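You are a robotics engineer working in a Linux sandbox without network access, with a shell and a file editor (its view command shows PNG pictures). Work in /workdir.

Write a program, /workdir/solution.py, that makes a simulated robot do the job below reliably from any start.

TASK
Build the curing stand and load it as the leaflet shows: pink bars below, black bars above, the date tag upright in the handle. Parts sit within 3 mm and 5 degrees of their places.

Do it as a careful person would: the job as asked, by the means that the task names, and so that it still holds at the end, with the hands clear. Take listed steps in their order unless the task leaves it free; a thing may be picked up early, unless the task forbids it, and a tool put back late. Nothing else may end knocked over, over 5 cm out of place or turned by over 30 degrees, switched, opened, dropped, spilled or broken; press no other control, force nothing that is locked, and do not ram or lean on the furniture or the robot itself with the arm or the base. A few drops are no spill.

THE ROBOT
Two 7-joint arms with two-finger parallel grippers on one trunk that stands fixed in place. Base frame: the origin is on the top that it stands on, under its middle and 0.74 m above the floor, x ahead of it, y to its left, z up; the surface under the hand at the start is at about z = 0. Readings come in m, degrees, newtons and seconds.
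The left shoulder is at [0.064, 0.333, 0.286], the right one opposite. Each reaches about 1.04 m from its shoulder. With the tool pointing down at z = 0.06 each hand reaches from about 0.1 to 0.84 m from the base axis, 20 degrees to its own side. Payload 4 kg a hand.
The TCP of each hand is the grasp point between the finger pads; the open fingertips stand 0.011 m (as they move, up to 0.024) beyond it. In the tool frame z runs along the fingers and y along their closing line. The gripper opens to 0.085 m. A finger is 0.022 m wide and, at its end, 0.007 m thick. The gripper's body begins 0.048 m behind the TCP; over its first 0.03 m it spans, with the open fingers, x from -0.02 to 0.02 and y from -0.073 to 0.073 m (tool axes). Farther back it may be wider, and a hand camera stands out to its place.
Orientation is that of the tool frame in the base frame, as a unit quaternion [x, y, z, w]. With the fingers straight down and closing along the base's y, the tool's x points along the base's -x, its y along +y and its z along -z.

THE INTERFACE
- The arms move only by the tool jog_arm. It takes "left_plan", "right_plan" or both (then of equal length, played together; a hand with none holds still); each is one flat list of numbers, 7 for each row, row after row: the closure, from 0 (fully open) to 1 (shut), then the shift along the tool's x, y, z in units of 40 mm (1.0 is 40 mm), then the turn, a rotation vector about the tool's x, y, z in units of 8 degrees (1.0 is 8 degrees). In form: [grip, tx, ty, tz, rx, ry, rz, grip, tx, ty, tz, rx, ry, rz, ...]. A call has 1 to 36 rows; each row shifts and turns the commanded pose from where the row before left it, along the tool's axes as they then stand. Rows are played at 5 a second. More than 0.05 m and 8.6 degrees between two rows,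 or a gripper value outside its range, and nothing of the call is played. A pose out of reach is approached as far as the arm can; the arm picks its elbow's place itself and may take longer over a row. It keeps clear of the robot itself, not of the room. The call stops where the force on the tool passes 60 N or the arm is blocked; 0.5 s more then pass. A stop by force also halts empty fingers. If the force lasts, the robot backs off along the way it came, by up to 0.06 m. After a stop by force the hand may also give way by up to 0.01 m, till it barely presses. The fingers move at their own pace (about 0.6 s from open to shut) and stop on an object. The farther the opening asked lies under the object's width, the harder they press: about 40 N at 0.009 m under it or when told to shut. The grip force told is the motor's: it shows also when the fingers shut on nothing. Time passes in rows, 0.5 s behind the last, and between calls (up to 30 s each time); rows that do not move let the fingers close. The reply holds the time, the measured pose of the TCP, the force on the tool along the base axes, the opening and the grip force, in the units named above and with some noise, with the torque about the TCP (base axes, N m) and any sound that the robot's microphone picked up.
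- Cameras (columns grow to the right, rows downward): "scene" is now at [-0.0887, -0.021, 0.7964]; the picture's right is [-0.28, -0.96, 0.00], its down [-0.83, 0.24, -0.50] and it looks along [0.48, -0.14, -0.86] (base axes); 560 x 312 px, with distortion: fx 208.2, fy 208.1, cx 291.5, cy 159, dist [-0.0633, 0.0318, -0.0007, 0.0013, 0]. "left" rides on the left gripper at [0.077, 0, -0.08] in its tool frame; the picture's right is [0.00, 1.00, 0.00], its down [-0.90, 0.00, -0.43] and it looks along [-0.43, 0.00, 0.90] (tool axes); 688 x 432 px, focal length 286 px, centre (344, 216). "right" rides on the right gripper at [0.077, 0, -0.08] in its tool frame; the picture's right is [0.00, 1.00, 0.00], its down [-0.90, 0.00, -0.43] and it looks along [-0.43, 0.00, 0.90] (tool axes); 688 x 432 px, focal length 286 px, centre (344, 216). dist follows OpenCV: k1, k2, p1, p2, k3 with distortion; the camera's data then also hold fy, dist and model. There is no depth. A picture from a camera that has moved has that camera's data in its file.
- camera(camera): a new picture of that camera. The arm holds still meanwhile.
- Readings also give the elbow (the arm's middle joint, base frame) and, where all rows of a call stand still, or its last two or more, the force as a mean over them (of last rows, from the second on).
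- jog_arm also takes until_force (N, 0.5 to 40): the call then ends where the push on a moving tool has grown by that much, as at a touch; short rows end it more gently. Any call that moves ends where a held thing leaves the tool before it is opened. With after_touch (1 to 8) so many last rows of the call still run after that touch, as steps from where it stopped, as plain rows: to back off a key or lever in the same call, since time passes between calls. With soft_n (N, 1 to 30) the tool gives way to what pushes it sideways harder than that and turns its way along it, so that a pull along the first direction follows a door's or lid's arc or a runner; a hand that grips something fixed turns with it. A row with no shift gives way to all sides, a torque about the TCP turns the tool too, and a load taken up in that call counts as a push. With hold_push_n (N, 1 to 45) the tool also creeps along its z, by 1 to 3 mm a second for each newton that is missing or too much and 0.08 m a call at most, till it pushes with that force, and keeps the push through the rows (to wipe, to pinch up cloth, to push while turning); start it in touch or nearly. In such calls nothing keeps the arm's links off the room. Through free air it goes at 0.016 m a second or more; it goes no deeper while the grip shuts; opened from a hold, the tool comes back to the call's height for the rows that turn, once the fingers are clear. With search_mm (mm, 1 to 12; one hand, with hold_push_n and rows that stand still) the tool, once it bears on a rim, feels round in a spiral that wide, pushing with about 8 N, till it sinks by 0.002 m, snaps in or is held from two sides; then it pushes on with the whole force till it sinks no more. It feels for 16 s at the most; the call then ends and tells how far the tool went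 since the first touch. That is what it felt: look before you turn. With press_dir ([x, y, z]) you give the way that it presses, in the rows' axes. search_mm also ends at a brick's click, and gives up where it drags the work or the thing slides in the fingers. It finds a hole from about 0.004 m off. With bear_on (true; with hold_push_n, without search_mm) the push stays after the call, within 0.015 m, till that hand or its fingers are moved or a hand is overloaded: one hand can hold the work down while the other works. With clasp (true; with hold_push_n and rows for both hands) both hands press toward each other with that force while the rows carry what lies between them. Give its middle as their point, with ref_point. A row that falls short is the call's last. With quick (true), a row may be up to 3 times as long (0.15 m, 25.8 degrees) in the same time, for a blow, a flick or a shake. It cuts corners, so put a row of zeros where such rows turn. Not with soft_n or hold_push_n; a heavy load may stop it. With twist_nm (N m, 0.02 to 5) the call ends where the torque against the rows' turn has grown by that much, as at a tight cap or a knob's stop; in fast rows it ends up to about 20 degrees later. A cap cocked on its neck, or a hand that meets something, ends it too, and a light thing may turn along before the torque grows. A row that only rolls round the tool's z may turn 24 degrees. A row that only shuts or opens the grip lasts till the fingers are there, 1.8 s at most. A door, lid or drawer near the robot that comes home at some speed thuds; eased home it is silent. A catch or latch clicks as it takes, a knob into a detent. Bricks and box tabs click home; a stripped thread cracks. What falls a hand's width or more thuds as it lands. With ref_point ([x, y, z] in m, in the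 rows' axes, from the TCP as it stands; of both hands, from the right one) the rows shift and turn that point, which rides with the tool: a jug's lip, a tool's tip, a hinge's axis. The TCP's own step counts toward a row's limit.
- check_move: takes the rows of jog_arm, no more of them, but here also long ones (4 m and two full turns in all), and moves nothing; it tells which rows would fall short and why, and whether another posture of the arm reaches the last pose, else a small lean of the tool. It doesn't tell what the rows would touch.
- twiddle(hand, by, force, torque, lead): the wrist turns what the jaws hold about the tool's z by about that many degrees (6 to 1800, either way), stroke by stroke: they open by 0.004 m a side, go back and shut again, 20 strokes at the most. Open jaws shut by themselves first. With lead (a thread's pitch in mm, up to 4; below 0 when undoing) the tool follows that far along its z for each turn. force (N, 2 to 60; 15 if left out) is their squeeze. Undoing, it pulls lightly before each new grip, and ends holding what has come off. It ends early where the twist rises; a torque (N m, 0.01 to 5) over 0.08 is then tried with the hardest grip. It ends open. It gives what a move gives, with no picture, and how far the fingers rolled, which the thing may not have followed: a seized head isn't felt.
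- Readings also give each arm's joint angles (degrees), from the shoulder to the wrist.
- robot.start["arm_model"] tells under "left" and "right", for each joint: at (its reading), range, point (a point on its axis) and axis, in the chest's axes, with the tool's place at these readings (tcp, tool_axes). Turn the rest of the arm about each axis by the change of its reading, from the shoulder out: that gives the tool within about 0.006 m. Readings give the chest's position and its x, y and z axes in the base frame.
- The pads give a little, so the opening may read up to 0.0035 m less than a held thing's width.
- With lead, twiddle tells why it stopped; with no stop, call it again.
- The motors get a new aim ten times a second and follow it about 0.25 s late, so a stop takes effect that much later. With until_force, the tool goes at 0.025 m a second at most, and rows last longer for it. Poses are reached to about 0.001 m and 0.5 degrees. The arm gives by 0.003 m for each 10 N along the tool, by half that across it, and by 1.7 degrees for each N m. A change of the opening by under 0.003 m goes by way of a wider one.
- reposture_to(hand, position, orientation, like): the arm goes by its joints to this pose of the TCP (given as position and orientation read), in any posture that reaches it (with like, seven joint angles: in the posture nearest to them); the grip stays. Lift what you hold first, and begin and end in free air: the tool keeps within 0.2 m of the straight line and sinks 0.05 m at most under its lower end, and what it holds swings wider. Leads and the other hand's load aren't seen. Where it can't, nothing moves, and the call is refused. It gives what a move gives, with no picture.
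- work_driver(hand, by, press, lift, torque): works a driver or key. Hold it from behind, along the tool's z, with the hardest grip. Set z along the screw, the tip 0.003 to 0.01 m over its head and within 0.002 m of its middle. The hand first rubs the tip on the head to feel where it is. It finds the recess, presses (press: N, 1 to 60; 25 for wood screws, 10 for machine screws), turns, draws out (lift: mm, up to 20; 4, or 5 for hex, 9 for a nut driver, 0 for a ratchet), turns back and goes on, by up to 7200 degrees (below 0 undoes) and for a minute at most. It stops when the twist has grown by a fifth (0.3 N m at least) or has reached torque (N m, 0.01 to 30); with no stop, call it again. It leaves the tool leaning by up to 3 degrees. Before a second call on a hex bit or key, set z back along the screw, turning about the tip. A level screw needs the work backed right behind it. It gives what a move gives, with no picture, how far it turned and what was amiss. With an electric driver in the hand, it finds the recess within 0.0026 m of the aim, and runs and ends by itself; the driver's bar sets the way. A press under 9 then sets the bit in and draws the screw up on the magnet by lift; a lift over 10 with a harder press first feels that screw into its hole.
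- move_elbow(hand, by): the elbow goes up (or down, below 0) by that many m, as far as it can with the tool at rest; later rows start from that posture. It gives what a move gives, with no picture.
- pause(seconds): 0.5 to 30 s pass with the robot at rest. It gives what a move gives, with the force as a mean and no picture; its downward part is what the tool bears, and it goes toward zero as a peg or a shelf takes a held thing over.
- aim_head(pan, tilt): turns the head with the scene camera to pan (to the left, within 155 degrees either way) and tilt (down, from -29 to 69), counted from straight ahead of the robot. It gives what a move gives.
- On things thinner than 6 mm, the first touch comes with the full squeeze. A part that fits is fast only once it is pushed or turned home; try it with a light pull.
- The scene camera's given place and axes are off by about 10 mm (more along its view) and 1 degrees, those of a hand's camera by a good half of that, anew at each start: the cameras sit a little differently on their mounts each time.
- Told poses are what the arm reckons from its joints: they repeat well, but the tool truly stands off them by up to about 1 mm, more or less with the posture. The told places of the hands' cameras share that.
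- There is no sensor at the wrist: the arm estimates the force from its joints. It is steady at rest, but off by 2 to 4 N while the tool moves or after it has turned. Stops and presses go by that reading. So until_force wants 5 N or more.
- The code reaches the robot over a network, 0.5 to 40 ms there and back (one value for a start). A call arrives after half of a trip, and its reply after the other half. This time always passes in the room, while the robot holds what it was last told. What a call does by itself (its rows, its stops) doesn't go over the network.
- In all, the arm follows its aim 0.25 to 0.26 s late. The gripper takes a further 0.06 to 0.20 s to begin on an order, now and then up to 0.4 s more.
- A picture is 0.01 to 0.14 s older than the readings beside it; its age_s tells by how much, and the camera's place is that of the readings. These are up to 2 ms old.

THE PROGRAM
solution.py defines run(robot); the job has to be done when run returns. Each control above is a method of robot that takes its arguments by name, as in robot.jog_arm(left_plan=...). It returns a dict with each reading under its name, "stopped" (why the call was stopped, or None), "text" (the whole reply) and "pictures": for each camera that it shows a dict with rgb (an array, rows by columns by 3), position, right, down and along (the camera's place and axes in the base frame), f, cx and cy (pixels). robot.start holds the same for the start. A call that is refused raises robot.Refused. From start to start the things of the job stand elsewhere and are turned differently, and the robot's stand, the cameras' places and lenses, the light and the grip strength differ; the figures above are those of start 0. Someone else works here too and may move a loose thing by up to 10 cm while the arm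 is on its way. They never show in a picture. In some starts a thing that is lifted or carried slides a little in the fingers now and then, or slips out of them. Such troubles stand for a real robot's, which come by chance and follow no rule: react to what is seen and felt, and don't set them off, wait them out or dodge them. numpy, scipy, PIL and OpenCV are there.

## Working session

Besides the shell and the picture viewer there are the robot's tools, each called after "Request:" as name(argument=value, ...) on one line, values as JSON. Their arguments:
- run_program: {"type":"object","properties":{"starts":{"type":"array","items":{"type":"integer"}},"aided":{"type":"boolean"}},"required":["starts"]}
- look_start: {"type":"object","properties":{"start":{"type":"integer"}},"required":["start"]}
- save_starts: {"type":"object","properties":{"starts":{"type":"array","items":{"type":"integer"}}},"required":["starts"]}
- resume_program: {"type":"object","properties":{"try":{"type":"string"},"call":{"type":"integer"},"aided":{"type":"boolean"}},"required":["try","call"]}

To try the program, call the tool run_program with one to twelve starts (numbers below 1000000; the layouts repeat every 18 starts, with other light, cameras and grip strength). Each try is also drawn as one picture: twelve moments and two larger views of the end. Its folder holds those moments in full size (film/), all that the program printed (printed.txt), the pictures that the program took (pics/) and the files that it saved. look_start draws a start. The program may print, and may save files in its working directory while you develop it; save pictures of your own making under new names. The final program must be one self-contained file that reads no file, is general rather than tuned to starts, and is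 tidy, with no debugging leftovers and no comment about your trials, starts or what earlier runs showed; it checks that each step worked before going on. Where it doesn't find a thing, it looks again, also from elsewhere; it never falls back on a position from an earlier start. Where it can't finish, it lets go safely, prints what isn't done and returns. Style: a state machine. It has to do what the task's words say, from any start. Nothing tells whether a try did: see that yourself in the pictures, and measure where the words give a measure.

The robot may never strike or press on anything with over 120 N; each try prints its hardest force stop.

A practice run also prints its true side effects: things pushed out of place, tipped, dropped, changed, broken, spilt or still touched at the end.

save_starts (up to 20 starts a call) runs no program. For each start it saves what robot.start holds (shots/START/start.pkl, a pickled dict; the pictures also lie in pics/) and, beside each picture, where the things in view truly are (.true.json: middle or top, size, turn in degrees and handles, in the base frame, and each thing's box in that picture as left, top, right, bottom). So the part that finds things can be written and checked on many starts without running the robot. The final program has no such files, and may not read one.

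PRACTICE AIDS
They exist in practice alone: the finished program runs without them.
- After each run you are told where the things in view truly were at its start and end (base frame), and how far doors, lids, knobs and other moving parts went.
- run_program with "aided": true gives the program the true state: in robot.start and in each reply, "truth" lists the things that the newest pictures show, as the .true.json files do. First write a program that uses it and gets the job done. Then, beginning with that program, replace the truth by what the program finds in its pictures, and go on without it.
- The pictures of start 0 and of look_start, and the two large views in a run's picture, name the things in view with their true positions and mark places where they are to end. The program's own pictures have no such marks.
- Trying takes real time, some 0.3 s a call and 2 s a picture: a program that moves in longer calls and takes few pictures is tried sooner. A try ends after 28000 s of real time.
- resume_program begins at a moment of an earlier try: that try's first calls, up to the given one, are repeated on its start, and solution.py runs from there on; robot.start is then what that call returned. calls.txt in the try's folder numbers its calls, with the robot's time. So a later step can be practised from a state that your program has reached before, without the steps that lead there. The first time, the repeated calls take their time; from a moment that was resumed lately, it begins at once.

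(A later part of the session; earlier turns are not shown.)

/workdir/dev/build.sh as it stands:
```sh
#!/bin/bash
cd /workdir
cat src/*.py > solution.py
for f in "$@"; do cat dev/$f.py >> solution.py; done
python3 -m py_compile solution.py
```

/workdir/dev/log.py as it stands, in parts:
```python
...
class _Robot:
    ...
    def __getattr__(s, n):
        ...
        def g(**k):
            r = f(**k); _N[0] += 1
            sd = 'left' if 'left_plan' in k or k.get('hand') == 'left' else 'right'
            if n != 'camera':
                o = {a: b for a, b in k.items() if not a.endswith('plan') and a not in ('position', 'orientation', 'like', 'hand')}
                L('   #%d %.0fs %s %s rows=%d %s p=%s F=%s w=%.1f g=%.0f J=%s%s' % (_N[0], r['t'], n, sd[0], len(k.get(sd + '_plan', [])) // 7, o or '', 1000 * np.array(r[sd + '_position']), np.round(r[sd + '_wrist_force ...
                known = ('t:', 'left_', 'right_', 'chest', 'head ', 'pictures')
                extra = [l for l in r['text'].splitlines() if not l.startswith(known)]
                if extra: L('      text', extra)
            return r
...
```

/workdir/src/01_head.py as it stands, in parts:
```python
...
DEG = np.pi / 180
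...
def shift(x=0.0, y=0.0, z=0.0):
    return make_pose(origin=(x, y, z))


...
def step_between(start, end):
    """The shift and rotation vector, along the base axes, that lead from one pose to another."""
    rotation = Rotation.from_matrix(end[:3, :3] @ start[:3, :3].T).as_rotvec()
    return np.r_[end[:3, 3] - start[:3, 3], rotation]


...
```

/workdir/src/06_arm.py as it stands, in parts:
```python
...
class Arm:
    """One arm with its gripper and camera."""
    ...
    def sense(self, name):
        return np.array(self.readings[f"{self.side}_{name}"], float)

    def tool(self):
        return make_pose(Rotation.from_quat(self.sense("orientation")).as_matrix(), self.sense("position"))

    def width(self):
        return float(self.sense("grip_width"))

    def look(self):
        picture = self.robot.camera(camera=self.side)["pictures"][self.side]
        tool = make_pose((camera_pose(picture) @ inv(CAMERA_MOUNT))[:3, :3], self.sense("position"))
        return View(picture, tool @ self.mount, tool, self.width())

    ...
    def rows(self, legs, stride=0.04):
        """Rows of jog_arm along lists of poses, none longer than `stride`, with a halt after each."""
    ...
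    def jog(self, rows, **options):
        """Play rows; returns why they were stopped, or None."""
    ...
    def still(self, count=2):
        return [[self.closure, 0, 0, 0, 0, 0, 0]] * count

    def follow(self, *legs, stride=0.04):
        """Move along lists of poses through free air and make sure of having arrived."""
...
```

View /workdir/runs/012_start0/film.png

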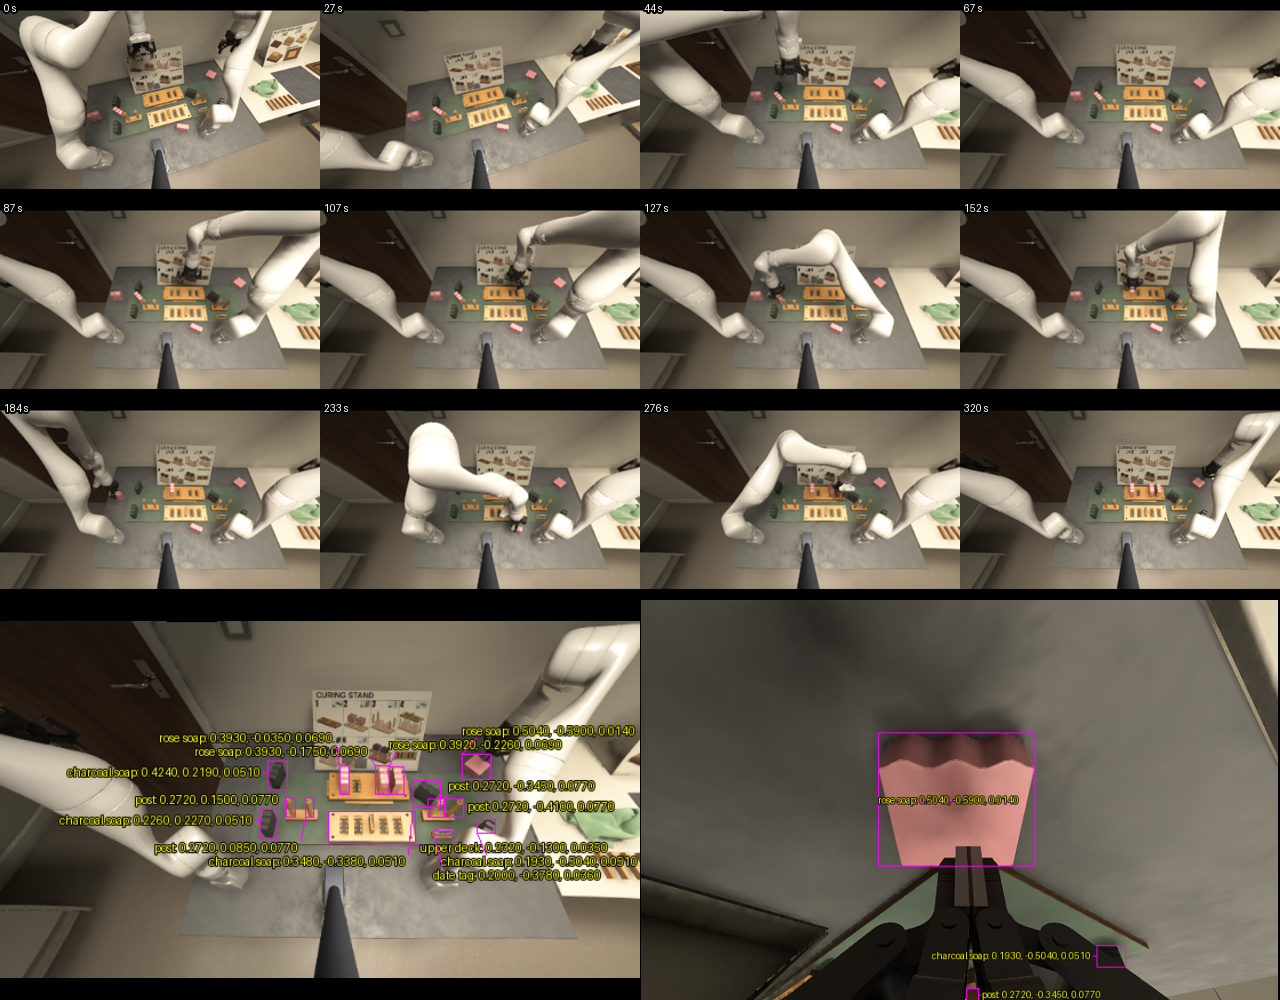

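```bash
cd /workdir && sed -i "s/known = ('t:', /known = ('stopped in', 'right joints allow', 'left joints allow', 't:', /; s/' STOP ' + str(r\['stopped'\])/' STOP ' + str(r['stopped'])[:100]/" dev/log.py; grep -v "joints allow" runs/012_start0/log.txt | cut -c1-200 | tail -32; grep -E "left \[|INSERT|->" runs/012_start0/log.txt
```

```text
APPROACH (#169)
   #170 289s jog_arm l rows=35  p=[273.5 695.3 327.3] F=[2. 8. 5.] w=85.1 g=0 J=[-30  18  41  85 -11  82  12]
   #171 290s jog_arm l rows=3  p=[270.1 694.3 330.1] F=[3. 8. 6.] w=85.1 g=0 J=[-31  17  41  85 -11  82  12]
   #172 292s move_elbow l rows=0 {'by': 0.2} p=[270.3 694.3 330.1] F=[2. 8. 6.] w=85.1 g=0 J=[-50  15  14  85  -4  81   4]
      text ['left hand out of reach, approached as far as the arm can: row 1']
   #173 293s jog_arm r rows=3  p=[ 270.3 -693.8  330.3] F=[-0.  1. -0.] w=85.1 g=0 J=[-38  16  30  85  -8  81   8]
   #174 296s jog_arm r rows=13  p=[ 514.7 -610.2  126.8] F=[ 0.  2. -0.] w=85.1 g=0 J=[-25  50  20  66 -18  81  -6]
   #175 look right
      fit pink bar s=0.85 n=115 d [-1.01  0.2  -0.06  0.43  0.33  0.02] sig [0.36 0.35 0.67 0.64 0.72 0.48] at [ 504.46 -599.67   13.34]
GRASP (#175)
   #176 298s jog_arm r rows=3  p=[ 514.6 -610.2  126.6] F=[0. 2. 0.] w=85.1 g=0 J=[-25  50  20  66 -18  81  -6]
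   #177 299s jog_arm r rows=5  p=[ 509.9 -605.   126.3] F=[-0.  1.  0.] w=85.1 g=0 J=[-25  50  20  66 -18  81  -6]
   #178 301s jog_arm r rows=8  p=[ 510.  -605.3   47.7] F=[-2.  0. -0.] w=85.1 g=0 J=[-25  56  18  70 -20  72  -4]
   #179 302s jog_arm r rows=3  p=[ 508.2 -604.3   47.7] F=[-2.  0. -1.] w=85.1 g=0 J=[-25  56  18  71 -19  72  -4]
   #180 304s jog_arm r rows=3  p=[ 509.3 -605.4   47.7] F=[-2.  0. -2.] w=85.1 g=0 J=[-25  56  18  70 -19  72  -4]
   #181 305s jog_arm r rows=3  p=[ 508.  -604.7   47.6] F=[-2.  1. -2.] w=85.1 g=0 J=[-26  56  18  71 -20  71  -3]
   #182 306s jog_arm r rows=3  p=[ 508.1 -604.4   46.6] F=[-2.  1. -2.] w=85.1 g=0 J=[-25  56  18  71 -20  71  -4]
   #183 308s jog_arm r rows=6 {'until_force': 12} p=[ 508.8 -604.1   22. ] F=[2. 1. 2.] w=85.1 g=0 J=[-25  58  18  71 -20  69  -4]
   #184 309s jog_arm r rows=3  p=[ 510.  -605.3   24.1] F=[1. 1. 2.] w=85.1 g=0 J=[-25  58  18  71 -20  69  -4]
   #185 310s jog_arm r rows=3  p=[ 508.9 -605.2   22.8] F=[1. 1. 2.] w=85.1 g=0 J=[-25  58  18  71 -20  69  -3]
   #186 311s jog_arm r rows=3  p=[ 508.1 -604.    23.1] F=[1. 0. 2.] w=85.1 g=0 J=[-25  58  18  71 -20  69  -3]
   #187 312s jog_arm r rows=3  p=[ 508.6 -605.2   22.9] F=[2. 1. 1.] w=85.1 g=0 J=[-26  58  17  71 -20  69  -3]
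   #188 313s jog_arm r rows=3  p=[ 509.1 -604.3   22.8] F=[2. 0. 0.] w=85.1 g=0 J=[-25  58  18  71 -20  69  -3]
   #189 315s jog_arm r rows=3  p=[ 508.8 -604.3   22.9] F=[ 2.  1. -0.] w=74.8 g=40 J=[-25  58  18  71 -20  69  -4]
   #190 317s jog_arm r rows=6  p=[ 510.5 -606.3   54.3] F=[ 2.  1. 14.] w=13.2 g=0 J=[-25  55  18  70 -19  72  -4]
   #191 318s jog_arm r rows=4  p=[ 510.2 -606.1   53.8] F=[ 3. -1. 21.] w=0.0 g=30 J=[-25  55  18  71 -19  71  -4]
   #192 319s jog_arm r rows=3  p=[ 510.3 -606.2   53.8] F=[ 5. -2. 31.] w=0.0 g=30 J=[-25  55  18  70 -19  72  -4]
  !! Setback('the right arm fell short by 8 mm, 1 degrees')
RECOVER (#192)
FINISH (#192)
   #193 320s jog_arm r rows=16  p=[ 506.2 -601.2   80. ] F=[1. 1. 5.] w=0.0 g=30 J=[-25  53  18  70 -18  76  -5] STOP stopped in row 3 (right hand): the held thing left the tool; the commanded pose is
  !! Setback('the right arm was stopped: stopped in row 3 (right hand): the held thing left the tool; the commanded pose is now the measured one')
  -> pink bar 6 right cost 0.0 lean 0 width 28 depth 8 from [335.06 206.16  50.07] to [392.48 -35.21  66.5 ] cpu 1.2
INSERT (#77)
  left [-0.22  0.04  2.73 -0.21 -0.06 -0.58]
  -> pink bar 3 left cost 0.2 lean 0 width 28 depth 8 from [356.61 376.96  41.14] to [ 392.36 -175.21   66.43] cpu 0.8
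INSERT (#122)
  left [ 0.07  0.42  1.51  0.19 -0.13 -0.08]
  -> pink bar 12 left cost 0.7 lean 15 width 28 depth 8 from [ 110.82 -183.2    41.13] to [ 392.98 -224.82   66.95] cpu 0.5
INSERT (#163)
  left [ 0.42 -0.69  2.58  0.01 -0.21  0.26]
  -> pink bar 9 right cost 3.5 lean 75 width 75 depth 0 from [ 505.47 -599.87   13.4 ] to [ 472.52 -610.2    41.5 ] cpu 0.4
```

```bash
cd /workdir && cat > dev/e7.py <<'EOF'

def run(robot):
    rd=dict(robot.start)
    import os
    print(os.getcwd(),os.path.exists('/workdir/runs/012_start0/log.txt'),'arm_model' in rd)
    a=Arm(robot,'right',rd);a.closure=1.0
    a.look()
    for k in range(8):
        s=a.jog(a.rows([[shift(z=0.004)@a.aim]]))
        print(np.round(1000*a.tool()[:3,3],1),a.width(),a.sense('grip_force'),a.sense('wrist_force'),s)
        if k%2: a.look()
EOF
dev/build.sh e7
```

```text
(no output)
```

Request:
resume_program(try="012_start0", call=189)

```text
start 0: the program ran to its end; ended at 322 s after 13 calls; force stops 0; side effects: none; picture: runs/013_start0/film.png
truly, at the start (base frame, m): upper deck middle [0.232, -0.13, 0.035], turned -90.0 degrees; post middle [0.272, 0.085, 0.077], turned -90.0 degrees; post middle [0.272, 0.15, 0.077], turned -90.0 degrees; post middle [0.272, -0.345, 0.077], turned -90.0 degrees; post middle [0.272, -0.41, 0.077], turned -90.0 degrees; rose soap middle [0.356, 0.377, 0.042], turned -85.0 degrees; rose soap middle [0.111, -0.183, 0.042], turned 64.0 degrees; rose soap middle [0.334, 0.206, 0.051], turned 42.0 degrees; rose soap middle [0.505, -0.6, 0.014], turned 40.0 degrees; charcoal soap middle [0.193, -0.504, 0.051], turned -36.0 degrees; charcoal soap middle [0.424, 0.219, 0.051], turned 164.0 degrees; charcoal soap middle [0.348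, -0.338, 0.051], turned -130.0 degrees; charcoal soap middle [0.226, 0.227, 0.051], turned -5.0 degrees; date tag middle [0.199, -0.377, 0.036], turned -90.0 degrees; leaflet middle [0.582, -0.13, 0.133], turned -90.0 degrees; lower deck middle [0.392, -0.13, 0.021], turned -90.0 degrees
truly, at the end (base frame, m): upper deck middle [0.232, -0.13, 0.035], turned -90.0 degrees; post middle [0.272, 0.085, 0.077], turned -90.0 degrees; post middle [0.272, 0.15, 0.077], turned -90.0 degrees; post middle [0.272, -0.345, 0.077], turned -90.0 degrees; post middle [0.272, -0.41, 0.077], turned -90.0 degrees; rose soap middle [0.393, -0.175, 0.069], turned 180.0 degrees; rose soap middle [0.392, -0.226, 0.069], turned -180.0 degrees; rose soap middle [0.393, -0.035, 0.069], turned 0.0 degrees; rose soap middle [0.527, -0.577, 0.014], turned 40.0 degrees; charcoal soap middle [0.193, -0.504, 0.051], turned -36.0 degrees; charcoal soap middle [0.424, 0.219, 0.051], turned 164.0 degrees; charcoal soap middle [0.348, -0.338, 0.051], turned -130.0 degrees; charcoal soap middle [0.226, 0.227, 0.051], turned -5.0 degrees; date tag middle [0.2, -0.378, 0.036], turned -90.0 degrees
/workdir/runs/013_start0 True True
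[ 508.4 -605.    26.7] 0.0748 39.4 [ 1.9  0.9 -1.3] None
[ 509.1 -604.6   30.7] 0.0748 39.2 [ 2.1  0.9 -1.7] None
[ 508.5 -604.2   35.2] 0.0748 39.6 [ 1.3  1.3 -1.1] None
[ 508.4 -604.1   39. ] 0.0748 39.7 [ 1.3  1.  -1.1] None
[ 508.8 -604.7   43.1] 0.0748 39.4 [ 0.9  1.3 -0.6] None
[ 508.9 -604.7   47.9] 0.0645 0.5 [0.5 1.3 1.7] None
[ 509.8 -605.6   54.6] 0.0 31.4 [0.2 0.6 1.2] stopped in row 2 (right hand): the held thing left the tool; the commanded pose is now the measured one
[ 509.5 -605.2   58.6] 0.0 31.8 [ 0.5 -0.1  1.1] None
```

```bash
cd /workdir && ls runs/013_start0/pics; cat dev/mont.py; python3 - <<'EOF'
import cv2,glob,numpy as np
fs=sorted(glob.glob('/workdir/runs/013_start0/pics/*right.png'))[-5:]
print(fs)
ims=[cv2.resize(cv2.imread(f),None,fx=0.6,fy=0.6) for f in fs]
ims+=[ims[0]*0]*(6-len(ims))
cv2.imwrite('/workdir/pics/m.png',np.vstack([np.hstack(ims[:3]),np.hstack(ims[3:])]))
EOF
```

```text
224_right.json
224_right.png
227_right.json
227_right.png
230_right.json
230_right.png
233_right.json
233_right.png
236_right.json
236_right.png
import sys
from PIL import Image, ImageDraw
# usage: mont.py out cols scale rot files...
out,cols,sc,rot=sys.argv[1],int(sys.argv[2]),float(sys.argv[3]),int(sys.argv[4])
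fs=sys.argv[5:]
ims=[Image.open(f).convert('RGB').rotate(rot,expand=True) for f in fs]
ims=[i.resize((int(i.width*sc),int(i.height*sc)),Image.LANCZOS) for i in ims]
w=max(i.width for i in ims);h=max(i.height for i in ims)
M=Image.new('RGB',(w*cols,h*((len(ims)+cols-1)//cols)))
for k,i in enumerate(ims):
    ImageDraw.Draw(i).text((3,3),fs[k].split('/')[-1],fill=(255,255,0))
    M.paste(i,(w*(k%cols),h*(k//cols)))
M.save(out)
['/workdir/runs/013_start0/pics/224_right.png', '/workdir/runs/013_start0/pics/227_right.png', '/workdir/runs/013_start0/pics/230_right.png', '/workdir/runs/013_start0/pics/233_right.png', '/workdir/runs/013_start0/pics/236_right.png']
```

View /workdir/pics/m.png

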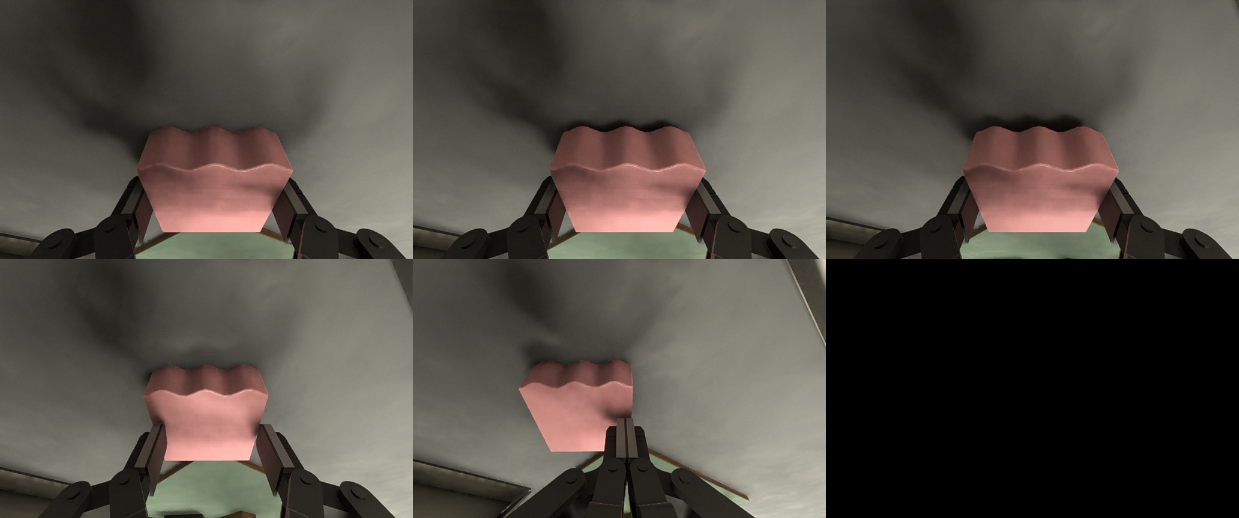

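```bash
cd /workdir && cat > dev/e7.py <<'EOF'

def run(robot):
    rd=dict(robot.start)
    a=Arm(robot,'right',rd);a.closure=1.0
    f=open('log.txt','w');np.set_printoptions(precision=2,suppress=True)
    a.follow([shift(z=0.03)@a.aim])
    for name,d,n in (('y',(0,0.0003,0),10),('-y',(0,-0.0003,0),10),('x',(0.0003,0,0),8),('-x',(-0.0003,0,0),8),('z',(0,0,-0.002),12)):
        print(name,file=f)
        for k in range(n):
            a.jog(a.rows([[shift(*d)@a.aim]])+a.still(1))
            st=step_between(a.aim,a.tool());print(1000*st[:3],st[3:]/DEG,a.sense('joint angles'),file=f)
    print('wait',file=f)
    for k in range(3):
        rd.update(robot.pause(seconds=3));st=step_between(a.aim,a.tool());print(1000*st[:3],st[3:]/DEG,file=f)
EOF
dev/build.sh e7
```

```text
(no output)
```

Request:
resume_program(try="012_start0", call=70)

```text
start 0: the program ran to its end; ended at 209 s after 52 calls; force stops 0; side effects: cs bar2 is still touched; picture: runs/014_start0/film.png
truly, at the start (base frame, m): upper deck middle [0.232, -0.13, 0.035], turned -90.0 degrees; post middle [0.272, 0.085, 0.077], turned -90.0 degrees; post middle [0.272, 0.15, 0.077], turned -90.0 degrees; post middle [0.272, -0.345, 0.077], turned -90.0 degrees; post middle [0.272, -0.41, 0.077], turned -90.0 degrees; rose soap middle [0.356, 0.377, 0.042], turned -85.0 degrees; rose soap middle [0.111, -0.183, 0.042], turned 64.0 degrees; rose soap middle [0.334, 0.206, 0.051], turned 42.0 degrees; rose soap middle [0.505, -0.6, 0.014], turned 40.0 degrees; charcoal soap middle [0.193, -0.504, 0.051], turned -36.0 degrees; charcoal soap middle [0.424, 0.219, 0.051], turned 164.0 degrees; charcoal soap middle [0.348, -0.338, 0.051], turned -130.0 degrees; charcoal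 soap middle [0.226, 0.227, 0.051], turned -5.0 degrees; date tag middle [0.199, -0.377, 0.036], turned -90.0 degrees; leaflet middle [0.582, -0.13, 0.133], turned -90.0 degrees; lower deck middle [0.392, -0.13, 0.021], turned -90.0 degrees
truly, at the end (base frame, m): upper deck middle [0.232, -0.13, 0.035], turned -90.0 degrees; post middle [0.272, 0.085, 0.077], turned -90.0 degrees; post middle [0.272, 0.15, 0.077], turned -90.0 degrees; post middle [0.272, -0.345, 0.077], turned -90.0 degrees; post middle [0.272, -0.41, 0.077], turned -90.0 degrees; rose soap middle [0.356, 0.377, 0.042], turned -85.0 degrees; rose soap middle [0.111, -0.183, 0.042], turned 64.0 degrees; rose soap middle [0.394, -0.035, 0.093], turned 0.0 degrees; rose soap middle [0.505, -0.6, 0.014], turned 40.0 degrees; charcoal soap middle [0.424, 0.219, 0.051], turned 164.0 degrees; charcoal soap middle [0.348, -0.338, 0.051], turned -130.0 degrees; charcoal soap middle [0.226, 0.227, 0.051], turned -5.0 degrees; date tag middle [0.2, -0.378, 0.036], turned -90.0 degrees; lower deck middle [0.392, -0.13, 0.021], turned -90.0 degrees; curing stand board middle [0.317, -0.13, 0.014], turned -90.0 degrees; leaflet middle [0.582, -0.13, 0.133], turned -90.0 degrees
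```

```bash
cd /workdir && cat runs/014_start0/log.txt
```

```text
y
[ 0.4  0.6 -0.3] [-0.11 -0.    0.  ] [ 40.7  28.5  -0.6 100.1   0.   51.5 -41.1]
[ 0.4  0.3 -0.3] [-0.11 -0.    0.  ] [ 40.7  28.5  -0.6 100.1   0.   51.5 -41.1]
[ 0.4  0.  -0.3] [-0.11 -0.    0.  ] [ 40.7  28.5  -0.6 100.1   0.   51.5 -41.1]
[0.2 0.6 0. ] [-0.11 -0.    0.  ] [ 40.8  28.5  -0.6  99.9   0.   51.7 -41.2]
[0.3 0.2 0.1] [-0.11 -0.    0.  ] [ 40.8  28.5  -0.6  99.9   0.   51.7 -41.2]
[ 0.3 -0.   0.1] [-0.11 -0.    0.  ] [ 40.8  28.5  -0.6  99.9   0.   51.7 -41.2]
[ 0.2  0.5 -0.5] [-0.11 -0.    0.  ] [ 40.9  28.7  -0.6  99.9   0.   51.6 -41.3]
[ 0.3  0.2 -0.4] [-0.11 -0.    0.  ] [ 40.9  28.7  -0.6  99.9   0.   51.6 -41.3]
[ 0.2 -0.1 -0.4] [-0.11 -0.    0.  ] [ 40.9  28.7  -0.6  99.9   0.   51.6 -41.3]
[0.3 0.7 0.1] [-0.11 -0.    0.  ] [ 41.   28.7  -0.6  99.7   0.   51.8 -41.4]
-y
[0.4 0.9 0.1] [-0.11 -0.    0.  ] [ 41.   28.7  -0.6  99.7   0.   51.8 -41.4]
[ 0.5  0.2 -0.4] [-0.11 -0.    0.  ] [ 40.9  28.7  -0.6  99.9   0.   51.6 -41.3]
[ 0.4  0.5 -0.5] [-0.11 -0.    0.  ] [ 40.9  28.7  -0.6  99.9   0.   51.6 -41.3]
[ 0.4  0.8 -0.5] [-0.11 -0.    0.  ] [ 40.9  28.7  -0.6  99.9   0.   51.6 -41.3]
[ 0.6  0.2 -0.1] [-0.11 -0.    0.  ] [ 40.8  28.5  -0.6 100.    0.   51.6 -41.2]
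[ 0.5  0.5 -0.2] [-0.11 -0.    0.  ] [ 40.8  28.5  -0.6 100.    0.   51.6 -41.2]
[ 0.5  0.8 -0.2] [-0.11 -0.    0.  ] [ 40.8  28.5  -0.6 100.    0.   51.6 -41.2]
[ 0.5  1.1 -0.2] [-0.11 -0.    0.  ] [ 40.8  28.5  -0.6 100.    0.   51.6 -41.2]
[ 0.3  0.2 -0.4] [-0.11 -0.    0.  ] [ 40.7  28.5  -0.6 100.2   0.   51.5 -41.1]
[ 0.3  0.6 -0.5] [-0.11 -0.    0.  ] [ 40.7  28.5  -0.6 100.2   0.   51.5 -41.1]
x
[ 0.   0.6 -0.5] [-0.11 -0.    0.  ] [ 40.7  28.5  -0.6 100.2   0.   51.5 -41.1]
[-0.3  0.6 -0.5] [-0.11 -0.    0.  ] [ 40.7  28.5  -0.6 100.2   0.   51.5 -41.1]
[ 0.2  0.5 -0.1] [-0.11 -0.    0.  ] [ 40.6  28.5  -0.6 100.    0.   51.6 -41. ]
[0.  0.5 0.1] [-0.11 -0.    0.  ] [ 40.6  28.5  -0.6 100.    0.   51.6 -41. ]
[-0.3  0.5  0. ] [-0.11 -0.    0.  ] [ 40.6  28.5  -0.6 100.    0.   51.6 -41. ]
[ 0.4  0.3 -0.5] [-0.11 -0.    0.  ] [ 40.6  28.7  -0.6  99.9   0.   51.6 -40.9]
[ 0.1  0.3 -0.4] [-0.11 -0.    0.  ] [ 40.6  28.6  -0.6  99.9   0.   51.6 -40.9]
[-0.2  0.3 -0.4] [-0.11 -0.    0.  ] [ 40.6  28.6  -0.6  99.9   0.   51.6 -40.9]
-x
[ 0.1  0.3 -0.4] [-0.11 -0.    0.  ] [ 40.6  28.6  -0.6  99.9   0.   51.6 -40.9]
[ 0.4  0.3 -0.4] [-0.11 -0.    0.  ] [ 40.6  28.6  -0.6  99.9   0.   51.6 -40.9]
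[-0.3  0.4 -0.2] [-0.11 -0.    0.  ] [ 40.6  28.5  -0.6 100.    0.   51.6 -41. ]
[ 0.   0.4 -0.3] [-0.11 -0.    0.  ] [ 40.6  28.5  -0.6 100.    0.   51.6 -41. ]
[ 0.3  0.4 -0.3] [-0.11 -0.    0.  ] [ 40.6  28.5  -0.6 100.    0.   51.6 -41. ]
[ 0.6  0.4 -0.3] [-0.11 -0.    0.  ] [ 40.6  28.5  -0.6 100.    0.   51.6 -41. ]
[-0.1  0.5 -0.5] [-0.11 -0.    0.  ] [ 40.7  28.5  -0.6 100.2   0.   51.5 -41.1]
[0.2 0.5 0. ] [-0.11 -0.    0.  ] [ 40.7  28.4  -0.6 100.2   0.   51.6 -41.1]
z
[ 0.   0.1 -0.4] [-0.11 -0.    0.  ] [ 40.7  28.6  -0.6 100.4   0.   51.2 -41.1]
[-0.2  0.2  0. ] [-0.11 -0.    0.  ] [ 40.7  28.8  -0.6 100.5   0.   50.9 -41.1]
[ 0.2  0.3 -0.4] [-0.11 -0.    0.  ] [ 40.7  29.   -0.6 100.6   0.   50.5 -41.1]
[0.  0.4 0.1] [-0.11 -0.    0.  ] [ 40.7  29.1  -0.6 100.8   0.   50.3 -41.1]
[ 0.2  0.4 -0.5] [-0.11 -0.    0.  ] [ 40.7  29.4  -0.6 100.9   0.   49.9 -41.1]
[0.2 0.5 0. ] [-0.11 -0.    0.  ] [ 40.7  29.5  -0.6 101.    0.   49.6 -41.1]
[ 0.2  0.3 -0.3] [-0.11 -0.    0.  ] [ 40.7  29.7  -0.6 101.2   0.   49.3 -41. ]
[0.1 0.3 0.1] [-0.11 -0.    0.  ] [ 40.7  29.8  -0.6 101.3   0.   49.  -41. ]
[-0.1  0.2  0.2] [-0.11 -0.    0.  ] [ 40.7  30.   -0.6 101.5   0.   48.6 -41. ]
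[ 0.   0.1 -0.3] [0. 0. 0.] [ 40.7  30.2  -0.6 101.7   0.   48.2 -41. ]
[-0.2  0.1  0. ] [-0.11 -0.    0.  ] [ 40.7  30.4  -0.6 101.8   0.   48.  -41. ]
[ 0.1  0.3 -0.1] [-0.11 -0.    0.  ] [ 40.7  30.6  -0.6 101.9   0.   47.7 -41. ]
wait
[0.1 0.3 0. ] [-0.11 -0.    0.  ]
[0.1 0.4 0. ] [-0.11 -0.    0.  ]
[0.1 0.4 0. ] [-0.11 -0.    0.  ]
```

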